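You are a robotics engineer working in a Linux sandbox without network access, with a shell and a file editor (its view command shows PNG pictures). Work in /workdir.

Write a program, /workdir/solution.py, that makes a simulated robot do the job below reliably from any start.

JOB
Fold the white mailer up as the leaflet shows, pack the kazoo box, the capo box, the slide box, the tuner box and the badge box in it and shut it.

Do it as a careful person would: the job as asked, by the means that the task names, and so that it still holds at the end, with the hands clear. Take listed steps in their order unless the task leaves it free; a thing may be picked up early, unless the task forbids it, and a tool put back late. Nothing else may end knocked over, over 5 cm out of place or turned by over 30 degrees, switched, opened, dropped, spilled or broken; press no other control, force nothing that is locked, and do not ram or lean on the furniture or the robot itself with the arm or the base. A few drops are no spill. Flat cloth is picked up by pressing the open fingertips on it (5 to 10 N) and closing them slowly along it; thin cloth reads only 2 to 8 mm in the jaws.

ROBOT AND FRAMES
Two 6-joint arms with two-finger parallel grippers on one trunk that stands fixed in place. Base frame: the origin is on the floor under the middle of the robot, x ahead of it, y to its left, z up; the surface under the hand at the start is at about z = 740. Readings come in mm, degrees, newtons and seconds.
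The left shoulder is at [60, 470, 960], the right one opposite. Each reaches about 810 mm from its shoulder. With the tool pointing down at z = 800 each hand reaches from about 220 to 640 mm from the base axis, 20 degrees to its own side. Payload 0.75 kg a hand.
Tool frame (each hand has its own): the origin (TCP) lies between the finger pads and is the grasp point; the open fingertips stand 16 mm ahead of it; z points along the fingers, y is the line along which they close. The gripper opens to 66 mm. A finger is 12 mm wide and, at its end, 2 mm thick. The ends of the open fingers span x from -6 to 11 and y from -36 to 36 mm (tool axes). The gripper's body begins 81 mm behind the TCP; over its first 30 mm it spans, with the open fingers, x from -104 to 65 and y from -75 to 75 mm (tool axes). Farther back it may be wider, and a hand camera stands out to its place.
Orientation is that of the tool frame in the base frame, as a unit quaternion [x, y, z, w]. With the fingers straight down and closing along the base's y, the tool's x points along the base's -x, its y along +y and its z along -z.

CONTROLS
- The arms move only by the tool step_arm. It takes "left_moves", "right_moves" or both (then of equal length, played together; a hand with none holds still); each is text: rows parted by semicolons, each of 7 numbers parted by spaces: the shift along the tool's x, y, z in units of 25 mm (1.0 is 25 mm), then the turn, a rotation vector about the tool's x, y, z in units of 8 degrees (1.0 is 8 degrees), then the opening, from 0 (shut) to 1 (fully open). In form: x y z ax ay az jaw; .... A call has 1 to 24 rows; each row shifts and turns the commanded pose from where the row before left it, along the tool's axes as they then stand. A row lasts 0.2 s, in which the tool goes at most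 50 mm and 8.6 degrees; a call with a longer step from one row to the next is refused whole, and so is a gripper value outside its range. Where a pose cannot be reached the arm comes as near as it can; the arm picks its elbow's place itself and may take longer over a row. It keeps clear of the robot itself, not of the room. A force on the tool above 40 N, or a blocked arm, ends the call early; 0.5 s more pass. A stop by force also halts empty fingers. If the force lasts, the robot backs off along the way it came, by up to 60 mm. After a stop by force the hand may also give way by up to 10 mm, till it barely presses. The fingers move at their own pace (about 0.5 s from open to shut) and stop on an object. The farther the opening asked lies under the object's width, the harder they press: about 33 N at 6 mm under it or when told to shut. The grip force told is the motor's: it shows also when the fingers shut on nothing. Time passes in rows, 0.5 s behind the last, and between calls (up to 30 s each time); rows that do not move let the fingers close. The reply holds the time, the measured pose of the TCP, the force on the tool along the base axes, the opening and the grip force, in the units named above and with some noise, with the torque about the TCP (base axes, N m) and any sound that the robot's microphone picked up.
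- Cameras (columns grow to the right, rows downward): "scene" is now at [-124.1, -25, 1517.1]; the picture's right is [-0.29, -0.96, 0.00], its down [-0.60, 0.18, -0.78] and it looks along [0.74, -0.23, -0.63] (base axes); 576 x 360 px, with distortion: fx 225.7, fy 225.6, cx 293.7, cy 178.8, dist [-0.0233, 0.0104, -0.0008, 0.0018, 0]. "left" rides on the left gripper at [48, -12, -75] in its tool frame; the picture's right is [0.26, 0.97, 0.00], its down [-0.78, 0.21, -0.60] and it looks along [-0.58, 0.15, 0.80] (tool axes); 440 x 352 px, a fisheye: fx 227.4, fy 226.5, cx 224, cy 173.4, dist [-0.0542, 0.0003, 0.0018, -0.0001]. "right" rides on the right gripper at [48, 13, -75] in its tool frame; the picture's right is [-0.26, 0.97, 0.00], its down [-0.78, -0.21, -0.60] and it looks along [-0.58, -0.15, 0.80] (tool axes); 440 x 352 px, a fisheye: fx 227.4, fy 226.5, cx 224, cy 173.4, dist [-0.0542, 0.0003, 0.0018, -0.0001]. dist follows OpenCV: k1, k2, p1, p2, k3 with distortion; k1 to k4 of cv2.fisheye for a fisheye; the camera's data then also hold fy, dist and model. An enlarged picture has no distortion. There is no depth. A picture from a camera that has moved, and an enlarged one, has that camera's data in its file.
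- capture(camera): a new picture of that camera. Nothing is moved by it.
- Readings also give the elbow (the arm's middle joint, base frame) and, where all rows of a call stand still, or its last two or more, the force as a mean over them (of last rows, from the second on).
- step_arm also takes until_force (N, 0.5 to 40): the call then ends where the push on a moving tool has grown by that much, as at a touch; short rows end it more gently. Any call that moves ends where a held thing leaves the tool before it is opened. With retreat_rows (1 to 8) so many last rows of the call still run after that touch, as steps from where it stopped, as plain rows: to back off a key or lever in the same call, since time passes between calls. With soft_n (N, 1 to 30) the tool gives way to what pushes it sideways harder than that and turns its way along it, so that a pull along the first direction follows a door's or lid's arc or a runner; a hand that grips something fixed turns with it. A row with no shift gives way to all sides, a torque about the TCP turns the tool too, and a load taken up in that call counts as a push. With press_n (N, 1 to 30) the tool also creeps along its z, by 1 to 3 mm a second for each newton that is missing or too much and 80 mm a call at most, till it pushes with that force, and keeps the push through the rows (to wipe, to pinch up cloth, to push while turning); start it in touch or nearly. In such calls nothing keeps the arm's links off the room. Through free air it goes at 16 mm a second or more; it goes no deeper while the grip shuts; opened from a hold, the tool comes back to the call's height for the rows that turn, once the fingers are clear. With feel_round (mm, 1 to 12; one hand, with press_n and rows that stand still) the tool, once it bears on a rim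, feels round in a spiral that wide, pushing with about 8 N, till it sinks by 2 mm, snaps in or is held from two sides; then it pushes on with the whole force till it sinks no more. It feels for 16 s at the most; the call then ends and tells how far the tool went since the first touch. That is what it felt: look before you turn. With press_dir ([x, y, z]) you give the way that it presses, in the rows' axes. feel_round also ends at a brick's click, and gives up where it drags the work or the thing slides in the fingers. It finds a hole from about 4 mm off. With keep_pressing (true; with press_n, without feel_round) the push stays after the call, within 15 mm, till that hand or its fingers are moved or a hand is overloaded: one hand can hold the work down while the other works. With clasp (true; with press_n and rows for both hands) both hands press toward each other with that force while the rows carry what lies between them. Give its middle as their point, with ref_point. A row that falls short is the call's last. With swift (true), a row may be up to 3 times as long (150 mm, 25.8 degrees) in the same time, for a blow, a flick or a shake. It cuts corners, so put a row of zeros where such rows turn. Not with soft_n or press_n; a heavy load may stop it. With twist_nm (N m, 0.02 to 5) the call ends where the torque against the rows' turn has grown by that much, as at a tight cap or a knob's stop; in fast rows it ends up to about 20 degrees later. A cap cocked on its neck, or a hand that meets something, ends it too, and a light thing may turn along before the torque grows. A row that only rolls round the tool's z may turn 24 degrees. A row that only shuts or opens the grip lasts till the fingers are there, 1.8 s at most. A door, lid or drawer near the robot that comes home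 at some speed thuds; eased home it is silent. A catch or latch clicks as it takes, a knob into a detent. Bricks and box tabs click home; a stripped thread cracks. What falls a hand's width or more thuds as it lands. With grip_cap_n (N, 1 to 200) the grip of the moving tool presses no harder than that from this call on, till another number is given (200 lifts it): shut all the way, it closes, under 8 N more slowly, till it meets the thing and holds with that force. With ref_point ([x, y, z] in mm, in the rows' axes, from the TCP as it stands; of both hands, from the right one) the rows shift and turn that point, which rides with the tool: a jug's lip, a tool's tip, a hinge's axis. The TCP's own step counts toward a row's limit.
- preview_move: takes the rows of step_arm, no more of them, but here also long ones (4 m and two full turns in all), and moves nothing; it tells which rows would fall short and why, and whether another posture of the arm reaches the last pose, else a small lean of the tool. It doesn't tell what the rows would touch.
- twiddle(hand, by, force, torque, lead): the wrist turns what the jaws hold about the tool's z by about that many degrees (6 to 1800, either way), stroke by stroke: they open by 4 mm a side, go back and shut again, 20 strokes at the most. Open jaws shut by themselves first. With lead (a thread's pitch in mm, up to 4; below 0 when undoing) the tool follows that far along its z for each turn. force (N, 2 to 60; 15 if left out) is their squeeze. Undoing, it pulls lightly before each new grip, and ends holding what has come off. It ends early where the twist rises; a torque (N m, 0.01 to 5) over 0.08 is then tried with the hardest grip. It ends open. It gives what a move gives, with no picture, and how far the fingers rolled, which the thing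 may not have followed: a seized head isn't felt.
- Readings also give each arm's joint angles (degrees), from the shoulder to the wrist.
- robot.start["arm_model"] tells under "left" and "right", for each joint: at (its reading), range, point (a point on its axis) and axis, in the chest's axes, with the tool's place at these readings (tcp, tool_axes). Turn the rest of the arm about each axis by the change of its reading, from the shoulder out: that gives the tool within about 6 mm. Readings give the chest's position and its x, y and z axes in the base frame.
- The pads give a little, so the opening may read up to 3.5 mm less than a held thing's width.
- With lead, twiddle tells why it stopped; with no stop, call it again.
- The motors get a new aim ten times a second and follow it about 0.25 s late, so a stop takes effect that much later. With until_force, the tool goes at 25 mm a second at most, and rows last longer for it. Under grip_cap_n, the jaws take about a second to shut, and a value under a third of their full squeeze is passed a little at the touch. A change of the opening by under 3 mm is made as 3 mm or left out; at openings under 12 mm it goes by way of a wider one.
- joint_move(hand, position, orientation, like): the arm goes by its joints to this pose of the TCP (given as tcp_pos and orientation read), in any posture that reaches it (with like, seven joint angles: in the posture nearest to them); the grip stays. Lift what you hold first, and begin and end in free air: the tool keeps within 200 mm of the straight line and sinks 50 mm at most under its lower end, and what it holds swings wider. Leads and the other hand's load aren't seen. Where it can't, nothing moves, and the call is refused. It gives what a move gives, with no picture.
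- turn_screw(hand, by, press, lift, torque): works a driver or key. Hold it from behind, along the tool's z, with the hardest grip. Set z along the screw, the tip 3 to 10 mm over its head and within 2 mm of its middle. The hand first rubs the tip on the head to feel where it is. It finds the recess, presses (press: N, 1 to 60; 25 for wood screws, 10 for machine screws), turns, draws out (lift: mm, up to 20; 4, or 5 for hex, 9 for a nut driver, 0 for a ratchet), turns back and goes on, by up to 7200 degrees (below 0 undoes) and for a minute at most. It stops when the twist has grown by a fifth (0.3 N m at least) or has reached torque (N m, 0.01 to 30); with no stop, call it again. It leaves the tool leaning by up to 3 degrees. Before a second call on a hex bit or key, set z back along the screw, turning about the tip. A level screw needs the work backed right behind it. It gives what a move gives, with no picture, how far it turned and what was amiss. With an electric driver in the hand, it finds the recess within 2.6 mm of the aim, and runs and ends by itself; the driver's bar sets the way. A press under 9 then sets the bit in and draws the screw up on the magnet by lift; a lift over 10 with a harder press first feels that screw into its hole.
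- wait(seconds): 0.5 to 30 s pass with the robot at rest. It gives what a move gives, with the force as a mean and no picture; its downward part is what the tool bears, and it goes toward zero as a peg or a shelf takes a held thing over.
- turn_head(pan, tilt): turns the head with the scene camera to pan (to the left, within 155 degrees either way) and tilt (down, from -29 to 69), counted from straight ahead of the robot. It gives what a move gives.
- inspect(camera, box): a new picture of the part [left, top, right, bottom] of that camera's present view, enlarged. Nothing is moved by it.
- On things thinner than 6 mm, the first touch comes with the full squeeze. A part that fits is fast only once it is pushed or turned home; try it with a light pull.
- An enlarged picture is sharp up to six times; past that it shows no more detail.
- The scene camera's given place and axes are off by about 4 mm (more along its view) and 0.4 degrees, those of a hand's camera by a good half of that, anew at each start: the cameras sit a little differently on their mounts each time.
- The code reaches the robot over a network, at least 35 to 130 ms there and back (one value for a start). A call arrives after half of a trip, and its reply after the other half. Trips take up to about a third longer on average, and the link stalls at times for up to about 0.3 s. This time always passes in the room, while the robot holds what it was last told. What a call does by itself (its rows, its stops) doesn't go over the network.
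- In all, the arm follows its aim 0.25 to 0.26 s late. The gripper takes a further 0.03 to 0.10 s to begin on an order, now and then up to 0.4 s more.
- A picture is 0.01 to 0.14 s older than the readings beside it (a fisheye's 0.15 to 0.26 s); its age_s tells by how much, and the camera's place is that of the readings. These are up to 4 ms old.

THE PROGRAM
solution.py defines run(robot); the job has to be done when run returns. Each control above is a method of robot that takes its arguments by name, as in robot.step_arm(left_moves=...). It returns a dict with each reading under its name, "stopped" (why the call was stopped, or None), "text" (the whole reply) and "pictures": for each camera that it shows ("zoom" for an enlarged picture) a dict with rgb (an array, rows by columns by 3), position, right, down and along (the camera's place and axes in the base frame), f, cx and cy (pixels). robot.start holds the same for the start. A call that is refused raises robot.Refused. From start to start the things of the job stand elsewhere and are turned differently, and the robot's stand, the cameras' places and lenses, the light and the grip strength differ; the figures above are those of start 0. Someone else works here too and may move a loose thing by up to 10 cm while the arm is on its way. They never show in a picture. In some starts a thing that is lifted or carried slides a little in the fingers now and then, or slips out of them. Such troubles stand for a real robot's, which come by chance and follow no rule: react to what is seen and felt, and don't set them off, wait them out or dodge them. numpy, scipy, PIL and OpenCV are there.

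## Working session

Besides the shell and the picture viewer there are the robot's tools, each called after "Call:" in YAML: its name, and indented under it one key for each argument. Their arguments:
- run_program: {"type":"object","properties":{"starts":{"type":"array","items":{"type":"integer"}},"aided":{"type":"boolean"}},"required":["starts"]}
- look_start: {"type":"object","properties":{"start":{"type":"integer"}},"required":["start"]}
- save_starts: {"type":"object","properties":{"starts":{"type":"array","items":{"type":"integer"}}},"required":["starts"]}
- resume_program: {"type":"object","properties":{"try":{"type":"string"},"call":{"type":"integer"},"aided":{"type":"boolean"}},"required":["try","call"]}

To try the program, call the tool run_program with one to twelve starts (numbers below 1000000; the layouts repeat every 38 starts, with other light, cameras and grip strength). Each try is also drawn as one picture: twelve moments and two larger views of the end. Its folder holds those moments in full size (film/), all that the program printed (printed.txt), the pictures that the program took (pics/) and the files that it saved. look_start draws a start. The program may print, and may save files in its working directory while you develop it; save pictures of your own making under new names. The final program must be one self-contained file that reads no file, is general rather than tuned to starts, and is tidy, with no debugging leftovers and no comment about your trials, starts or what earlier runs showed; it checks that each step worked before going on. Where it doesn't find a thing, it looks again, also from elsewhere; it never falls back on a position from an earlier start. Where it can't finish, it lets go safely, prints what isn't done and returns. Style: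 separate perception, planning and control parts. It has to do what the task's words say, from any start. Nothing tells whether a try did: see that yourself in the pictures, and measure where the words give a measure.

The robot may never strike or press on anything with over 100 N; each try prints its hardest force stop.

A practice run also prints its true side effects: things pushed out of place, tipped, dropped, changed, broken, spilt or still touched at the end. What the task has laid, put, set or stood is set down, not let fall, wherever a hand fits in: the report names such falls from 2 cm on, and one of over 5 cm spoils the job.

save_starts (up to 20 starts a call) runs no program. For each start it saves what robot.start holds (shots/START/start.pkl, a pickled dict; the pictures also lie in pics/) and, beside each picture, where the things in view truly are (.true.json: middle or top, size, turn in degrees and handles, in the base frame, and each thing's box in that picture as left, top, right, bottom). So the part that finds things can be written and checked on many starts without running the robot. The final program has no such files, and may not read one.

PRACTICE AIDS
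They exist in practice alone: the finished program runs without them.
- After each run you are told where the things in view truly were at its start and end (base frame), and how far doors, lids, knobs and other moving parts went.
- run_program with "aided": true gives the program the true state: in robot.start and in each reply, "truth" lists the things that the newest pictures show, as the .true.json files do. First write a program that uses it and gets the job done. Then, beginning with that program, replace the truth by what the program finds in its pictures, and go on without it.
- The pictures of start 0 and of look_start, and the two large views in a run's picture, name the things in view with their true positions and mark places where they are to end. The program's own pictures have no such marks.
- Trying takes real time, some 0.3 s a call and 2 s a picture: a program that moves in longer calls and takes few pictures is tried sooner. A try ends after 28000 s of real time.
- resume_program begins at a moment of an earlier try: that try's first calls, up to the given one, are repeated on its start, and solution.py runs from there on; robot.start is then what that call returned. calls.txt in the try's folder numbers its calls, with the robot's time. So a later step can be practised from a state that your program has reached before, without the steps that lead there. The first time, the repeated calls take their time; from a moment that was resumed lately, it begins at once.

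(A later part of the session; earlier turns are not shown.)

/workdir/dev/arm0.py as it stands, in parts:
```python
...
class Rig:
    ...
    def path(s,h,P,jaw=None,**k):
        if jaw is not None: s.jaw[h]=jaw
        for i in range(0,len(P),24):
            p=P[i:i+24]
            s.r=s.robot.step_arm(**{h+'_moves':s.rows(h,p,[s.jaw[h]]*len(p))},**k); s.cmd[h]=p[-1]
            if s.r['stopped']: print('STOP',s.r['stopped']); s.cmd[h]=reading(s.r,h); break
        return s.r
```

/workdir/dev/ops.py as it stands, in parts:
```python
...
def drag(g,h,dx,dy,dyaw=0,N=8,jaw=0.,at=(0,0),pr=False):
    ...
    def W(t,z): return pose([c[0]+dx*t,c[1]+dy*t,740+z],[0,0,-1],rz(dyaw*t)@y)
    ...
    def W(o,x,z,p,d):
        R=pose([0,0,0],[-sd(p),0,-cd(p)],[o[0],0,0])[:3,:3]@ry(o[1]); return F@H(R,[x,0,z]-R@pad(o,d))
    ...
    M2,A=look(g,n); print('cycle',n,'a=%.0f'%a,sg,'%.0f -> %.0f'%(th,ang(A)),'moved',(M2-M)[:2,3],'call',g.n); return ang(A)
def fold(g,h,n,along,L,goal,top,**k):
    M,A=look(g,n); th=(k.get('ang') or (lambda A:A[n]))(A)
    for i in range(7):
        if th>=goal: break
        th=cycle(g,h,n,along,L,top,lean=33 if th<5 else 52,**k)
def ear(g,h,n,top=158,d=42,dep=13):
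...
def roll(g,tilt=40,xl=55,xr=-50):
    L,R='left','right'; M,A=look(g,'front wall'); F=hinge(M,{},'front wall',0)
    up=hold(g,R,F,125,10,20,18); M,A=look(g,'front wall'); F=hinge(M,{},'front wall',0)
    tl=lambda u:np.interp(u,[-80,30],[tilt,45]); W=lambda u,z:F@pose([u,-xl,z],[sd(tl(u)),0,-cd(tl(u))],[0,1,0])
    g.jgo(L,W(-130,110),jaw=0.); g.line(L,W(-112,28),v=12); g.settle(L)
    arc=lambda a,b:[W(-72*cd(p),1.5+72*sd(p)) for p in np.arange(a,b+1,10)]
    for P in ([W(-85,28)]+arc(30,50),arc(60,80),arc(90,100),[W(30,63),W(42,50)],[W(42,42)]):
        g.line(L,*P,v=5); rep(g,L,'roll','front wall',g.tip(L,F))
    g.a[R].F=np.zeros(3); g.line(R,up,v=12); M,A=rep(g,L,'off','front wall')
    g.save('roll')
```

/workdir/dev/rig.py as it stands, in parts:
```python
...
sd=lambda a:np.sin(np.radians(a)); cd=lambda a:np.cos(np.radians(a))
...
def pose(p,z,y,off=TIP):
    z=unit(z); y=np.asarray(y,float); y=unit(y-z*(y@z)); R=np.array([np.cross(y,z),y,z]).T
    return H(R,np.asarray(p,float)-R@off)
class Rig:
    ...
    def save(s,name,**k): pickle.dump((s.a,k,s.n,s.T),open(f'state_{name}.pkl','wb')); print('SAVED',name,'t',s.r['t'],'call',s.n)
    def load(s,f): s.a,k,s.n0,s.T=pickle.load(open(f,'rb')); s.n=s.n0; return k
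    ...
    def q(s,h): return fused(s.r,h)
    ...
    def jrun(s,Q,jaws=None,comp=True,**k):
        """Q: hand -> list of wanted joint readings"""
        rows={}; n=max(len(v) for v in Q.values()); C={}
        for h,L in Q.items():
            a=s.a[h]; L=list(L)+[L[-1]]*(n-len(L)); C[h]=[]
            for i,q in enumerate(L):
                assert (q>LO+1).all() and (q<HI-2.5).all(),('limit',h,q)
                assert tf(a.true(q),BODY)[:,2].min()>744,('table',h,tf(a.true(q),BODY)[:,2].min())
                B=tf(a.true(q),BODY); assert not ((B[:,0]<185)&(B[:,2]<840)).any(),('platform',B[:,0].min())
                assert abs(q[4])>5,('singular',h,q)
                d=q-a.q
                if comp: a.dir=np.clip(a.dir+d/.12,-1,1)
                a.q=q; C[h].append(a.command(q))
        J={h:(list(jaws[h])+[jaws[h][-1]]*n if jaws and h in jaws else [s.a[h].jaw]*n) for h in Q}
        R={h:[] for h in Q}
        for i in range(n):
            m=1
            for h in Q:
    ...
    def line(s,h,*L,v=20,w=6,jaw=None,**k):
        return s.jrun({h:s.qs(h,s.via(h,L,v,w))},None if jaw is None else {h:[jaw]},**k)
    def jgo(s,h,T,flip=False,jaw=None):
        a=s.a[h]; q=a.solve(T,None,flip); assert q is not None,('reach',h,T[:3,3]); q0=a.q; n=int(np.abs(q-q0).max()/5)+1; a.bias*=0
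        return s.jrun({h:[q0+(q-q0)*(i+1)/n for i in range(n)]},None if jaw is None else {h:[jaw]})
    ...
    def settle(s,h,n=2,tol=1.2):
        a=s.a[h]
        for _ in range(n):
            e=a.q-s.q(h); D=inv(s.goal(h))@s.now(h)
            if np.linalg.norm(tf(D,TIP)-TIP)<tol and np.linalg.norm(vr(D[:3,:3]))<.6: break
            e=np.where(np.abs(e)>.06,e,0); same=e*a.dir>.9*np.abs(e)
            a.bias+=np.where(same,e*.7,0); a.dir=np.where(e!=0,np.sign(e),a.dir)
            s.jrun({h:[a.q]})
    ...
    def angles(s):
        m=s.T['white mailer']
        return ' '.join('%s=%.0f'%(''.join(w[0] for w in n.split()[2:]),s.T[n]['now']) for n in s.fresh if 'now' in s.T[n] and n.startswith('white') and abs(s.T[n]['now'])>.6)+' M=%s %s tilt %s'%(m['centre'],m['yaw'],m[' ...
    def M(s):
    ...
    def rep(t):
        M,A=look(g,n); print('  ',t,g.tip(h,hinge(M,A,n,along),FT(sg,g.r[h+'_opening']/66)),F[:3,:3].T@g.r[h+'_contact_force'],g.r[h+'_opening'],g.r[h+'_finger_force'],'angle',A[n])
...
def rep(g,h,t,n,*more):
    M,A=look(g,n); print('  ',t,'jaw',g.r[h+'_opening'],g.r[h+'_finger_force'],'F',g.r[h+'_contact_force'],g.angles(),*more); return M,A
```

Call:
resume_program:
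  try: "runs/032_start24"
  call: 372
  aided: true

```text
start 24: the program ran to its end; ended at 650 s after 36 calls; force stops 0; side effects: none; picture: runs/033_start24/film.png
truly, at the start (base frame, mm): white mailer middle [394.0, -132.0, 741.0], turned -165.0 degrees; kazoo box middle [549.0, 202.0, 760.0], turned -100.0 degrees; white mailer inside top [395.0, -134.0, 743.0], turned -165.0 degrees; capo box middle [478.0, 219.0, 759.0], turned -107.0 degrees; slide box middle [407.0, 236.0, 761.0], turned -98.0 degrees; tuner box middle [342.0, 297.0, 760.0], turned -106.0 degrees; badge box middle [322.0, 211.0, 758.0], turned -99.0 degrees; white mailer front wall middle [364.0, -18.0, 741.0], turned to -0.0 degrees (shut 90.0, open 0.0); order board middle [434.0, 230.0, 744.0], turned -103.0 degrees; white mailer wall top middle [357.0, 11.0, 741.0], turned to -0.0 degrees (shut 90.0, open 0.0); white mailer inner wall middle [349.0, 39.0, 741.0], turned to -0.0 degrees (shut 90.0, open 0.0); white mailer right front ear middle [236.0, -52.0, 741.0], turned to -0.0 degrees (shut 90.0, open 0.0); white mailer right side middle [265.0, -166.0, 741.0], turned to 0.0 degrees (shut 90.0, open 0.0); white mailer left front ear middle [493.0, 15.0, 741.0], turned to -0.0 degrees (shut 90.0, open 0.0); white mailer left side middle [523.0, -99.0, 741.0], turned to 0.0 degrees (shut 90.0, open 0.0); white mailer back wall middle [424.0, -247.0, 741.0], turned to -0.0 degrees (shut 90.0, open 0.0)
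truly, at the end (base frame, mm): white mailer middle [427.0, -211.0, 741.0], turned -158.0 degrees; kazoo box middle [549.0, 202.0, 760.0], turned -100.0 degrees; white mailer inside top [427.0, -213.0, 743.0], turned -158.0 degrees; capo box middle [478.0, 219.0, 759.0], turned -107.0 degrees; slide box middle [407.0, 236.0, 761.0], turned -98.0 degrees; tuner box middle [342.0, 297.0, 760.0], turned -106.0 degrees; badge box middle [322.0, 211.0, 758.0], turned -99.0 degrees; white mailer right front ear middle [312.0, -155.0, 775.0], turned to 77.4 degrees (shut 90.0, open 0.0); white mailer right side middle [321.0, -253.0, 767.0], turned to 73.7 degrees (shut 90.0, open 0.0); white mailer front wall middle [383.0, -101.0, 742.0], turned to 0.0 degrees (shut 90.0, open 0.0); white mailer wall top middle [372.0, -73.0, 742.0], turned to 0.1 degrees (shut 90.0, open 0.0); white mailer right back ear middle [382.0, -336.0, 775.0], turned to 67.9 degrees (shut 90.0, open 0.0); white mailer inner wall middle [365.0, -56.0, 762.0], turned to 52.5 degrees (shut 90.0, open 0.0); white mailer back wall middle [470.0, -321.0, 741.0], turned to -0.0 degrees (shut 90.0, open 0.0); white mailer left back ear middle [540.0, -270.0, 773.0], turned to 75.0 degrees (shut 90.0, open 0.0); white mailer left front ear middle [469.0, -92.0, 773.0], turned to 75.5 degrees (shut 90.0, open 0.0)
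truly, parts that move: white mailer front wall turns from 90 (shut) to 0 (open) degrees: -0 at the start, -0.3 to 7.9 on the way, 0 at the end; white mailer wall top turns from 90 (shut) to 0 (open) degrees: -0 at the start, -0 to 13.2 on the way, 0.1 at the end; white mailer inner wall turns from 90 (shut) to 0 (open) degrees: -0 at the start, -0 to 105.6 on the way, 52.5 at the end; white mailer right front ear turns from 90 (shut) to 0 (open) degrees: -0 at the start, -0 to 77.5 on the way, 77.4 at the end; white mailer right side turns from 90 (shut) to 0 (open) degrees: 0 at the start, 0 to 74.2 on the way, 73.7 at the end; white mailer left front ear turns from 90 (shut) to 0 (open) degrees: -0 at the start, -0 to 75.5 on the way, 75.5 at the end; white mailer left side turns from 90 (shut) to 0 (open) degrees: 0 at the start, 0 to 79.5 on the way, 79.2 at the end; white mailer back wall turns from 90 (shut) to 0 (open) degrees: -0 at the start, -0 to 0.1 on the way, -0 at the end
drag [44. 77.] -2.0 -> [ 427. -211.]
SAVED 0 t 620.0 call 384
   roll jaw 0.0 25.4 F [-5.2, 10.5, 1.3] iw=94 rfe=77 wt=7 fw=6 rbe=68 rs=74 lbe=75 ls=79 M=[428.0, -211.0, 741.0] -158.0 tilt 0 [-45.2 -55.3  57. ]
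   roll jaw 0.0 25.4 F [-4.9, 10.6, 2.4] rfe=77 rbe=68 iw=53 rs=74 lbe=75 ls=79 M=[428.0, -211.0, 741.0] -158.0 tilt 0 [-10.5 -57.2  75.1]
   roll jaw 0.0 26.0 F [-4.9, 9.9, 3.3] rfe=77 rbe=68 rs=74 lbe=75 iw=53 ls=79 M=[428.0, -211.0, 741.0] -158.0 tilt 0 [ 14.2 -57.   74. ]
   roll jaw 0.0 25.2 F [-6.3, 14.7, 2.5] rfe=77 rs=74 rbe=68 lbe=75 iw=53 ls=79 M=[428.0, -211.0, 741.0] -158.0 tilt 0 [ 43.1 -56.1  51.4]
   roll jaw 0.0 25.6 F [-5.7, 13.7, 3.5] rfe=77 rs=74 rbe=68 lbe=75 iw=53 ls=79 M=[428.0, -211.0, 741.0] -158.0 tilt 0 [ 43.5 -56.5  44.8]
   off jaw 0.0 25.0 F [-3.1, 8.7, 4.5] rfe=77 rs=74 rbe=68 iw=52 lbe=75 lfe=76 M=[427.0, -211.0, 741.0] -158.0 tilt 0
SAVED roll t 649.9 call 408
```

```bash
cd /workdir; python3 - <<'E'
s=open('dev/ops.py').read()
s=s.replace("g.line(L,W(-112,28),v=12)","g.line(L,W(-112,40),W(-105,12),v=12)").replace("[W(-72*cd(p),1.5+72*sd(p)) for p","[W(-67*cd(p),1.5+67*sd(p)) for p")
s=s.replace("([W(-85,28)]+arc(30,50),arc(60,80),arc(90,100),[W(30,63),W(42,50)],[W(42,42)])","([W(-70,10)],arc(15,25),arc(35,55),arc(60,80),arc(90,100),[W(30,62),W(42,50)],[W(42,42)])")
s=s.replace("g.save('roll')","g.save('roll',F=F)")
open('dev/ops.py','w').write(s)
s=open('dev/rig.py').read()
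s=s.replace("    return ' '.join('%s=%.0f'%(''.join(w[0] for w in n.split()[2:]),s.T[n]['now']) for n in s.fresh if 'now' in s.T[n] and n.startswith('white') and abs(s.T[n]['now'])>.6)+' M=%s %s tilt %s'%(m['centre'],m['yaw'],m['tilt'])",
"""    old=getattr(s,'old',{}); s.old={n:t['now'] for n,t in s.T.items() if 'now' in t}
        return ' '.join('%s=%.0f'%(''.join(w[0] for w in n.split()[2:]),s.T[n]['now']) for n in sorted(s.fresh) if 'now' in s.T[n] and n.startswith('white') and abs(s.T[n]['now']-old.get(n,0))>.9)+' M=%.0f,%.0f,%.0f %.0f'%(*m['centre'],m['yaw'])+(' tilt %s'%m['tilt'] if m['tilt'] else '')""")
s=s.replace("print('  ',t,'jaw',g.r[h+'_opening'],g.r[h+'_finger_force'],'F',g.r[h+'_contact_force'],g.angles(),*more)","print('  ',t,'jaw %.0f %.0f'%(g.r[h+'_opening'],g.r[h+'_finger_force']),'F %.0f %.0f %.0f'%tuple(g.r[h+'_contact_force']),g.angles(),*more)")
open('dev/rig.py','w').write(s)
E
cat > solution.py <<'E'
import sys; sys.path.insert(0,'/workdir/dev')
from ops import *
def run(robot):
    g=Rig(robot); g.load('/workdir/runs/033_start24/state_0.pkl'); h='right'
    roll(g,30)
E
python3 tools/dry.py 24 runs/033_start24/state_0.pkl
```

```text
dry ok 14 calls 104 rows
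```

Call:
resume_program:
  try: "runs/033_start24"
  call: 384
  aided: true

```text
start 24: the program ran to its end; ended at 653 s after 29 calls; force stops 0; side effects: none; picture: runs/034_start24/film.png
truly, at the start (base frame, mm): white mailer middle [394.0, -132.0, 741.0], turned -165.0 degrees; kazoo box middle [549.0, 202.0, 760.0], turned -100.0 degrees; white mailer inside top [395.0, -134.0, 743.0], turned -165.0 degrees; capo box middle [478.0, 219.0, 759.0], turned -107.0 degrees; slide box middle [407.0, 236.0, 761.0], turned -98.0 degrees; tuner box middle [342.0, 297.0, 760.0], turned -106.0 degrees; badge box middle [322.0, 211.0, 758.0], turned -99.0 degrees; white mailer front wall middle [364.0, -18.0, 741.0], turned to -0.0 degrees (shut 90.0, open 0.0); order board middle [434.0, 230.0, 744.0], turned -103.0 degrees; white mailer wall top middle [357.0, 11.0, 741.0], turned to -0.0 degrees (shut 90.0, open 0.0); white mailer inner wall middle [349.0, 39.0, 741.0], turned to -0.0 degrees (shut 90.0, open 0.0); white mailer right front ear middle [236.0, -52.0, 741.0], turned to -0.0 degrees (shut 90.0, open 0.0); white mailer right side middle [265.0, -166.0, 741.0], turned to 0.0 degrees (shut 90.0, open 0.0); white mailer left front ear middle [493.0, 15.0, 741.0], turned to -0.0 degrees (shut 90.0, open 0.0); white mailer left side middle [523.0, -99.0, 741.0], turned to 0.0 degrees (shut 90.0, open 0.0); white mailer back wall middle [424.0, -247.0, 741.0], turned to -0.0 degrees (shut 90.0, open 0.0)
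truly, at the end (base frame, mm): white mailer middle [426.0, -212.0, 742.0], turned -158.0 degrees; kazoo box middle [549.0, 202.0, 760.0], turned -100.0 degrees; white mailer inside top [427.0, -213.0, 743.0], turned -158.0 degrees; capo box middle [478.0, 219.0, 759.0], turned -107.0 degrees; slide box middle [407.0, 236.0, 761.0], turned -98.0 degrees; tuner box middle [342.0, 297.0, 760.0], turned -106.0 degrees; badge box middle [322.0, 211.0, 758.0], turned -99.0 degrees; white mailer right front ear middle [311.0, -156.0, 775.0], turned to 77.4 degrees (shut 90.0, open 0.0); white mailer right side middle [320.0, -254.0, 767.0], turned to 73.7 degrees (shut 90.0, open 0.0); white mailer front wall middle [383.0, -102.0, 742.0], turned to 0.1 degrees (shut 90.0, open 0.0); white mailer wall top middle [372.0, -74.0, 742.0], turned to 0.0 degrees (shut 90.0, open 0.0); white mailer inner wall middle [365.0, -57.0, 763.0], turned to 53.7 degrees (shut 90.0, open 0.0); white mailer right back ear middle [381.0, -336.0, 775.0], turned to 67.9 degrees (shut 90.0, open 0.0); white mailer back wall middle [470.0, -322.0, 742.0], turned to -0.0 degrees (shut 90.0, open 0.0); white mailer left back ear middle [539.0, -270.0, 773.0], turned to 75.0 degrees (shut 90.0, open 0.0); white mailer left front ear middle [469.0, -92.0, 773.0], turned to 75.5 degrees (shut 90.0, open 0.0)
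truly, parts that move: white mailer front wall turns from 90 (shut) to 0 (open) degrees: -0 at the start, -0.1 to 8.8 on the way, 0.1 at the end; white mailer wall top turns from 90 (shut) to 0 (open) degrees: -0 at the start, -0 to 8.2 on the way, 0 at the end; white mailer inner wall turns from 90 (shut) to 0 (open) degrees: -0 at the start, -0 to 98.4 on the way, 53.7 at the end; white mailer right front ear turns from 90 (shut) to 0 (open) degrees: -0 at the start, -0 to 77.5 on the way, 77.4 at the end; white mailer right side turns from 90 (shut) to 0 (open) degrees: 0 at the start, 0 to 73.8 on the way, 73.7 at the end; white mailer left front ear turns from 90 (shut) to 0 (open) degrees: -0 at the start, -0 to 75.5 on the way, 75.5 at the end; white mailer left side turns from 90 (shut) to 0 (open) degrees: 0 at the start, 0 to 79.3 on the way, 79.2 at the end; white mailer back wall turns from 90 (shut) to 0 (open) degrees: -0 at the start, -0 to 0.1 on the way, -0 at the end
   roll jaw 0 26 F -4 11 3 iw=70 lbe=75 ls=79 rbe=68 rfe=77 rs=74 wt=3 M=428,-211,741 -158 [-70.  -55.1   7.9]
   roll jaw 0 25 F -1 3 -5 fw=9 iw=76 wt=5 M=428,-211,741 -158 [-63.5 -56.4  25.9]
   roll jaw 0 26 F -6 14 2 iw=98 wt=8 M=428,-211,741 -158 [-40.5 -56.2  53.4]
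   roll jaw 0 25 F -5 11 3 fw=0 iw=54 wt=0 M=428,-211,741 -158 [ -9.6 -56.2  67.7]
   roll jaw 0 26 F -5 11 2  M=428,-211,741 -158 [ 12.2 -56.4  68.5]
   roll jaw 0 25 F -6 15 2  M=428,-211,741 -158 [ 41.4 -54.5  48.6]
   roll jaw 0 25 F -5 11 4  M=428,-211,741 -158 [ 42.7 -55.6  42.9]
   off jaw 0 26 F -5 10 2  M=426,-212,742 -158
SAVED roll t 652.6 call 413
```

```bash
cd /workdir; python3 - <<'E'
s=open('dev/ops.py').read()
old=s[s.index("    tl=lambda u"):s.index("        g.line(L,*P,v=5); rep(g,L,'roll'")]
new='''    W=lambda u,z:F@pose([u,-xl,z],[sd(tilt),0,-cd(tilt)],[0,1,0])
    g.jgo(L,W(-140,110),jaw=0.); g.line(L,W(-128,40),W(-125,10),v=12); g.settle(L)
    arc=lambda a,b:[W(-r*cd(p),1.5+r*sd(p)) for p in np.arange(a,b+1,10) for r in [np.interp(p,[5,25,50,75,100],[92,85,75,72,78])]]
    for P in ([W(-92,10)],arc(15,25),arc(35,55),arc(60,80),arc(90,100),[W(30,73),W(40,63)],[W(42,55)]):
'''
s=s.replace(old,new)
s=s.replace("def fold(g,h,n,along,L,goal,top,**k):","def fold(g,h,n,along,L,goal,top,lean=52,**k):").replace("lean=33 if th<5 else 52","lean=33 if th<5 else lean")
open('dev/ops.py','w').write(s)
s=open('dev/rig.py').read()
s=s.replace("assert abs(q[4])>5,('singular',h,q)","assert abs(q[4])>3,('singular',h,q)")
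open('dev/rig.py','w').write(s)
E
cat > solution.py <<'E'
import sys; sys.path.insert(0,'/workdir/dev')
from ops import *
def run(robot):
    g=Rig(robot); g.load('/workdir/runs/031_start24/state_1.pkl'); h='right'
    drag(g,h,40,40,N=12)
    fold(g,h,'inner wall',0,51,18,110,N=21,S=10,amax=4,ang=lambda A:A['inner wall']+A.get('wall top',0))
    drag(g,h,65,65,N=12)
    g.save('0')
    roll(g,45)
E
python3 tools/dry.py 24 runs/031_start24/state_1.pkl
```

```text
 [40. 40.] 0.0 -> [ 393. -274.]
   level 1.5 [0. 0. 0. 0. 0. 0. 0. 0. 0. 0. 0. 0. 0. 0. 0. 0. 0.]
   [37. 53.] [  5.4 -14.  -11.8] [-0.3  0.3 -0.2] 41.421600000000005 0.0 angle -0
cycle inner wall a=4 (-1, 0) -0 -> 22 moved [0. 0.] call 336
drag [65. 65.] 0.0 -> [ 458. -209.]
SAVED 0 t 0.0 call 345

  File "/workdir/solution.py", line 9, in run
  File "/workdir/dev/ops.py", line 98, in roll
  File "/workdir/dev/rig.py", line 96, in line
  File "/workdir/dev/rig.py", line 55, in jrun
AssertionError: ('singular', 'left', array([ 62. ,  26.3, 107.5,  69.4,   2.3, -74.1]))
```

```bash
cd /workdir; ls; ls runs | tail -8; cat solution.py; wc -l dev/*.py tools/*.py
```

```text
dev
pics
runs
shots
solution.py
start0
tools
view
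027_start24
028_start24
029_start24
030_start24
031_start24
032_start24
033_start24
034_start24
import sys; sys.path.insert(0,'/workdir/dev')
from ops import *
def run(robot):
    g=Rig(robot); g.load('/workdir/runs/031_start24/state_1.pkl'); h='right'
    drag(g,h,40,40,N=12)
    fold(g,h,'inner wall',0,51,18,110,N=21,S=10,amax=4,ang=lambda A:A['inner wall']+A.get('wall top',0))
    drag(g,h,65,65,N=12)
    g.save('0')
    roll(g,45)
   21 dev/arm0.py
   71 dev/base.py
   45 dev/fit0.py
   27 dev/model.py
  103 dev/ops.py
  190 dev/rig.py
   15 tools/cal1.py
   38 tools/cal2.py
   39 tools/cal3.py
   39 tools/dry.py
   22 tools/fr2.py
   28 tools/fr3.py
   17 tools/fr4.py
   14 tools/fr5.py
   19 tools/geo.py
    2 tools/lib0.py
   14 tools/mont.py
   14 tools/plot.py
   27 tools/rect.py
   25 tools/stiff.py
    9 tools/summ.py
   12 tools/top.py
  791 total
```

```bash
cd /workdir; cat dev/base.py dev/model.py
```

```text
import numpy as np, cv2
from scipy.spatial.transform import Rotation as Rot

def rx(a):
    c,s=np.cos(np.radians(a)),np.sin(np.radians(a)); return np.array([[1,0,0],[0,c,-s],[0,s,c]])
def ry(a):
    c,s=np.cos(np.radians(a)),np.sin(np.radians(a)); return np.array([[c,0,s],[0,1,0],[-s,0,c]])
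def rz(a):
    c,s=np.cos(np.radians(a)),np.sin(np.radians(a)); return np.array([[c,-s,0],[s,c,0],[0,0,1]])
def rv(v): return Rot.from_rotvec(np.asarray(v,float),degrees=True).as_matrix()
def vr(R): return Rot.from_matrix(R).as_rotvec(degrees=True)
def H(R=None,p=(0,0,0)):
    T=np.eye(4); T[:3,3]=p
    if R is not None: T[:3,:3]=R
    return T
def inv(T): return H(T[:3,:3].T,-T[:3,:3].T@T[:3,3])
def tf(T,P): return np.asarray(P,float)@T[:3,:3].T+T[:3,3]
def unit(v): v=np.asarray(v,float); return v/np.linalg.norm(v)
def wrap(a): return (a+180)%360-180
DOWN=np.diag([-1.,1,-1])
SGN={'left':-1,'right':1}
LO=np.array([-175,-104,2,-175,-105,-175.]); HI=np.array([175,70,178,175,126,175.])
def shoulder(h): return np.array([60,-470.*SGN[h],960])
def links(h,q):
    s=SGN[h]; R1=rz(s*q[0]); R2=R1@ry(q[1]); e=shoulder(h)+R2@[60,0,300]
    R3=R2@ry(q[2]); w=e+R3@[0,0,300]; R4=R3@rz(s*q[3]); R5=R4@ry(q[4]); R6=R5@rz(s*q[5])
    return e,w,(R1,R2,R3,R4,R5,R6)
def fk(h,q):
    e,w,R=links(h,q); return H(R[5],w+R[5]@[0,0,200])
def jac(h,q):
    e,w,R=links(h,q); s=SGN[h]; p=w+R[5]@[0,0,200]
    ax=np.array([[0,0,s],R[0][:,1],R[0][:,1],s*R[2][:,2],R[3][:,1],s*R[5][:,2]])
    pt=np.array([shoulder(h),shoulder(h),e,w,w,w])
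    return np.vstack([np.cross(ax,p-pt).T,ax.T])
def ik(h,T,like=None,flip=None):
    s=SGN[h]; w=T[:3,3]-T[:3,2]*200-shoulder(h); L=np.hypot(60,300); d=np.linalg.norm(w)
    c=(d*d-L*L-9e4)/(600*L)
    if abs(c)>1: return None
    b=np.arccos(c); a=np.arctan2(np.hypot(w[0],w[1]),w[2])-np.arctan2(300*np.sin(b),L+300*c); k=np.degrees(np.arctan2(60,300))
    q1=np.degrees(np.arctan2(w[1],w[0])); q2=np.degrees(a)-k; q3=np.degrees(b)+k
    M=(rz(q1)@ry(q2+q3)).T@T[:3,:3]
    q5=np.degrees(np.arccos(np.clip(M[2,2],-1,1))); q4=np.degrees(np.arctan2(M[1,2],M[0,2])); q6=np.degrees(np.arctan2(M[2,1],-M[2,0]))
    A=np.array([s*q1,q2,q3,s*q4,q5,s*q6]); B=np.array([s*q1,q2,q3,wrap(s*q4+180),-q5,wrap(s*q6+180)])
    if like is None: return B if flip else A
    for X in (A,B): X[[3,5]]=like[[3,5]]+wrap(X[[3,5]]-like[[3,5]])
    return A if np.abs(A-like).sum()<=np.abs(B-like).sum() else B
def joints(r,h): return np.delete(np.array(r[h+'_joint angles'],float),2)
def reading(r,h): return H(Rot.from_quat(r[h+'_orientation']).as_matrix(),r[h+'_tcp_pos'])

def cam_pose(p):
    U,_,V=np.linalg.svd(np.array([p['right'],p['down'],p['along']]).T); return H(U@V,p['position'])
def lens(p,X):
    x,y,z=X[...,0],X[...,1],X[...,2]; m=p.get('model')
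    if m=='fisheye':
        r=np.hypot(x,y)+1e-9; t=np.arctan2(r,z); k=p['dist']; t2=t*t
        s=t*(1+t2*(k[0]+t2*(k[1]+t2*(k[2]+t2*k[3]))))/r; a,b=x*s,y*s
    else:
        z=np.maximum(z,1e-3); a,b=x/z,y/z
        if m=='radial':
            k=p['dist']; r2=a*a+b*b; s=1+r2*(k[0]+r2*(k[1]+r2*k[4]))
            a,b=a*s+2*k[2]*a*b+k[3]*(r2+2*a*a),b*s+k[2]*(r2+2*b*b)+2*k[3]*a*b
    return np.stack([p['f']*a+p['cx'],p.get('fy',p['f'])*b+p['cy']],-1)
def project(p,P,T=None): return lens(p,tf(inv(cam_pose(p) if T is None else T),P))
def sample(im,uv):
    sh=uv.shape[:-1]; u=uv.reshape(-1,2).astype('f4'); n=len(u); pad=-n%1000
    u=np.vstack([u,np.zeros((pad,2),'f4')]).reshape(-1,1000,2)
    o=cv2.remap(im,u,None,cv2.INTER_LINEAR,borderMode=cv2.BORDER_REPLICATE)
    return o.reshape((-1,)+im.shape[2:])[:n].reshape(sh+im.shape[2:])
def lerp(A,B,t): return H(A[:3,:3]@rv(vr(A[:3,:3].T@B[:3,:3])*t),A[:3,3]+(B[:3,3]-A[:3,3])*t)
HALF=[(0,-202.5),(40.3,-202.5),(43,-205.5),(73.3,-205.5),(76.2,-202.5),(99.7,-202.5),(102.8,-146),(107,-146),(109.7,-147.8),(146.5,-147.8),(156.8,-128),(156.8,-88.7),(158.8,-88.7),(158.8,88.7),(156.8,88.7),(156.8,128),(146.5,147.8),(109.7,147.8),(106,145.5),(102.5,145.5),(102.5,151.5),(110,153.5),(118,159),(128,169),(138,184),(146,201),(146,294.5),(102.5,312),(102.5,318.5),(96.3,319.5),(85,363.5),(0,363.5)]
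OUT=np.array(HALF+[(-x,y) for x,y in HALF[-2:0:-1]],float)
from base import *
# name: parent, hinge point (flat), outward direction (flat), outline
def rect(x0,x1,y0,y1): return [(x0,y0),(x1,y0),(x1,y1),(x0,y1)]
def sym(h): return h+[(-x,y) for x,y in h[::-1]]
PAN={'base':(None,(0,0),(0,0),rect(-106.5,106.5,-91.7,91.6)),
 'front wall':('base',(0,-91.7),(0,-1),sym([(106.5,-91.7),(106.5,-144.7)])),
 'wall top':('front wall',(0,-144.7),(0,-1),sym([(102.8,-144.7),(102.8,-151.5)])),
 'inner wall':('wall top',(0,-151.5),(0,-1),sym([(102.6,-151.5),(99.7,-202.5),(76.2,-202.5),(73.3,-205.5),(43,-205.5),(40.3,-202.5)])),
 'back wall':('base',(0,91.6),(0,1),sym([(106,91.6),(106,144.6)])),
 'lid':('back wall',(0,144.6),(0,1),sym([(101,144.6),(101,317.6)])),
 'lid flap':('lid',(0,317.6),(0,1),sym([(96.6,317.6),(85,363.5)]))}
for n,s in (('left',-1),('right',1)):
    m=lambda P:[(s*x,y) for x,y in P]
    PAN[n+' side']=('base',(s*106.5,0),(s,0),m(rect(106.5,158.8,-88.2,88.2)))
    for e,t in (('front',-1),('back',1)):
        PAN[f'{n} {e} ear']=(n+' side',(s*133,t*88.2),(0,t),m([(x,t*y) for x,y in [(109.7,88.2),(156.8,88.2),(156.8,128),(146.5,147.8),(109.7,147.8)]]))
    PAN[n+' lid wing']=('lid',(s*101,240),(s,0),m([(101,151.5),(110,153.5),(118,159),(128,169),(138,184),(146,201),(146,294.5),(101,312.5)]))
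def place(M,A,n):
    """flat coordinates -> base"""
    par,p,o,_=PAN[n]
    if par is None: return M
    c=np.array([*p,1.5]); R=rv(np.cross([*o,0],[0,0,1])*A.get(n,0))
    return place(M,A,par)@H(R,c-R@c)
def hinge(M,A,n,along=0):
    """origin on the hinge at the parent's underside, x inward, z the parent's upper normal"""
    par,p,o,_=PAN[n]; u=-np.array([*o,0.]); v=np.cross([0,0,1],u)
    return place(M,A,par)@H(np.array([u,v,[0,0,1]]).T,np.array([*p,0])+np.abs(v)*along)
```

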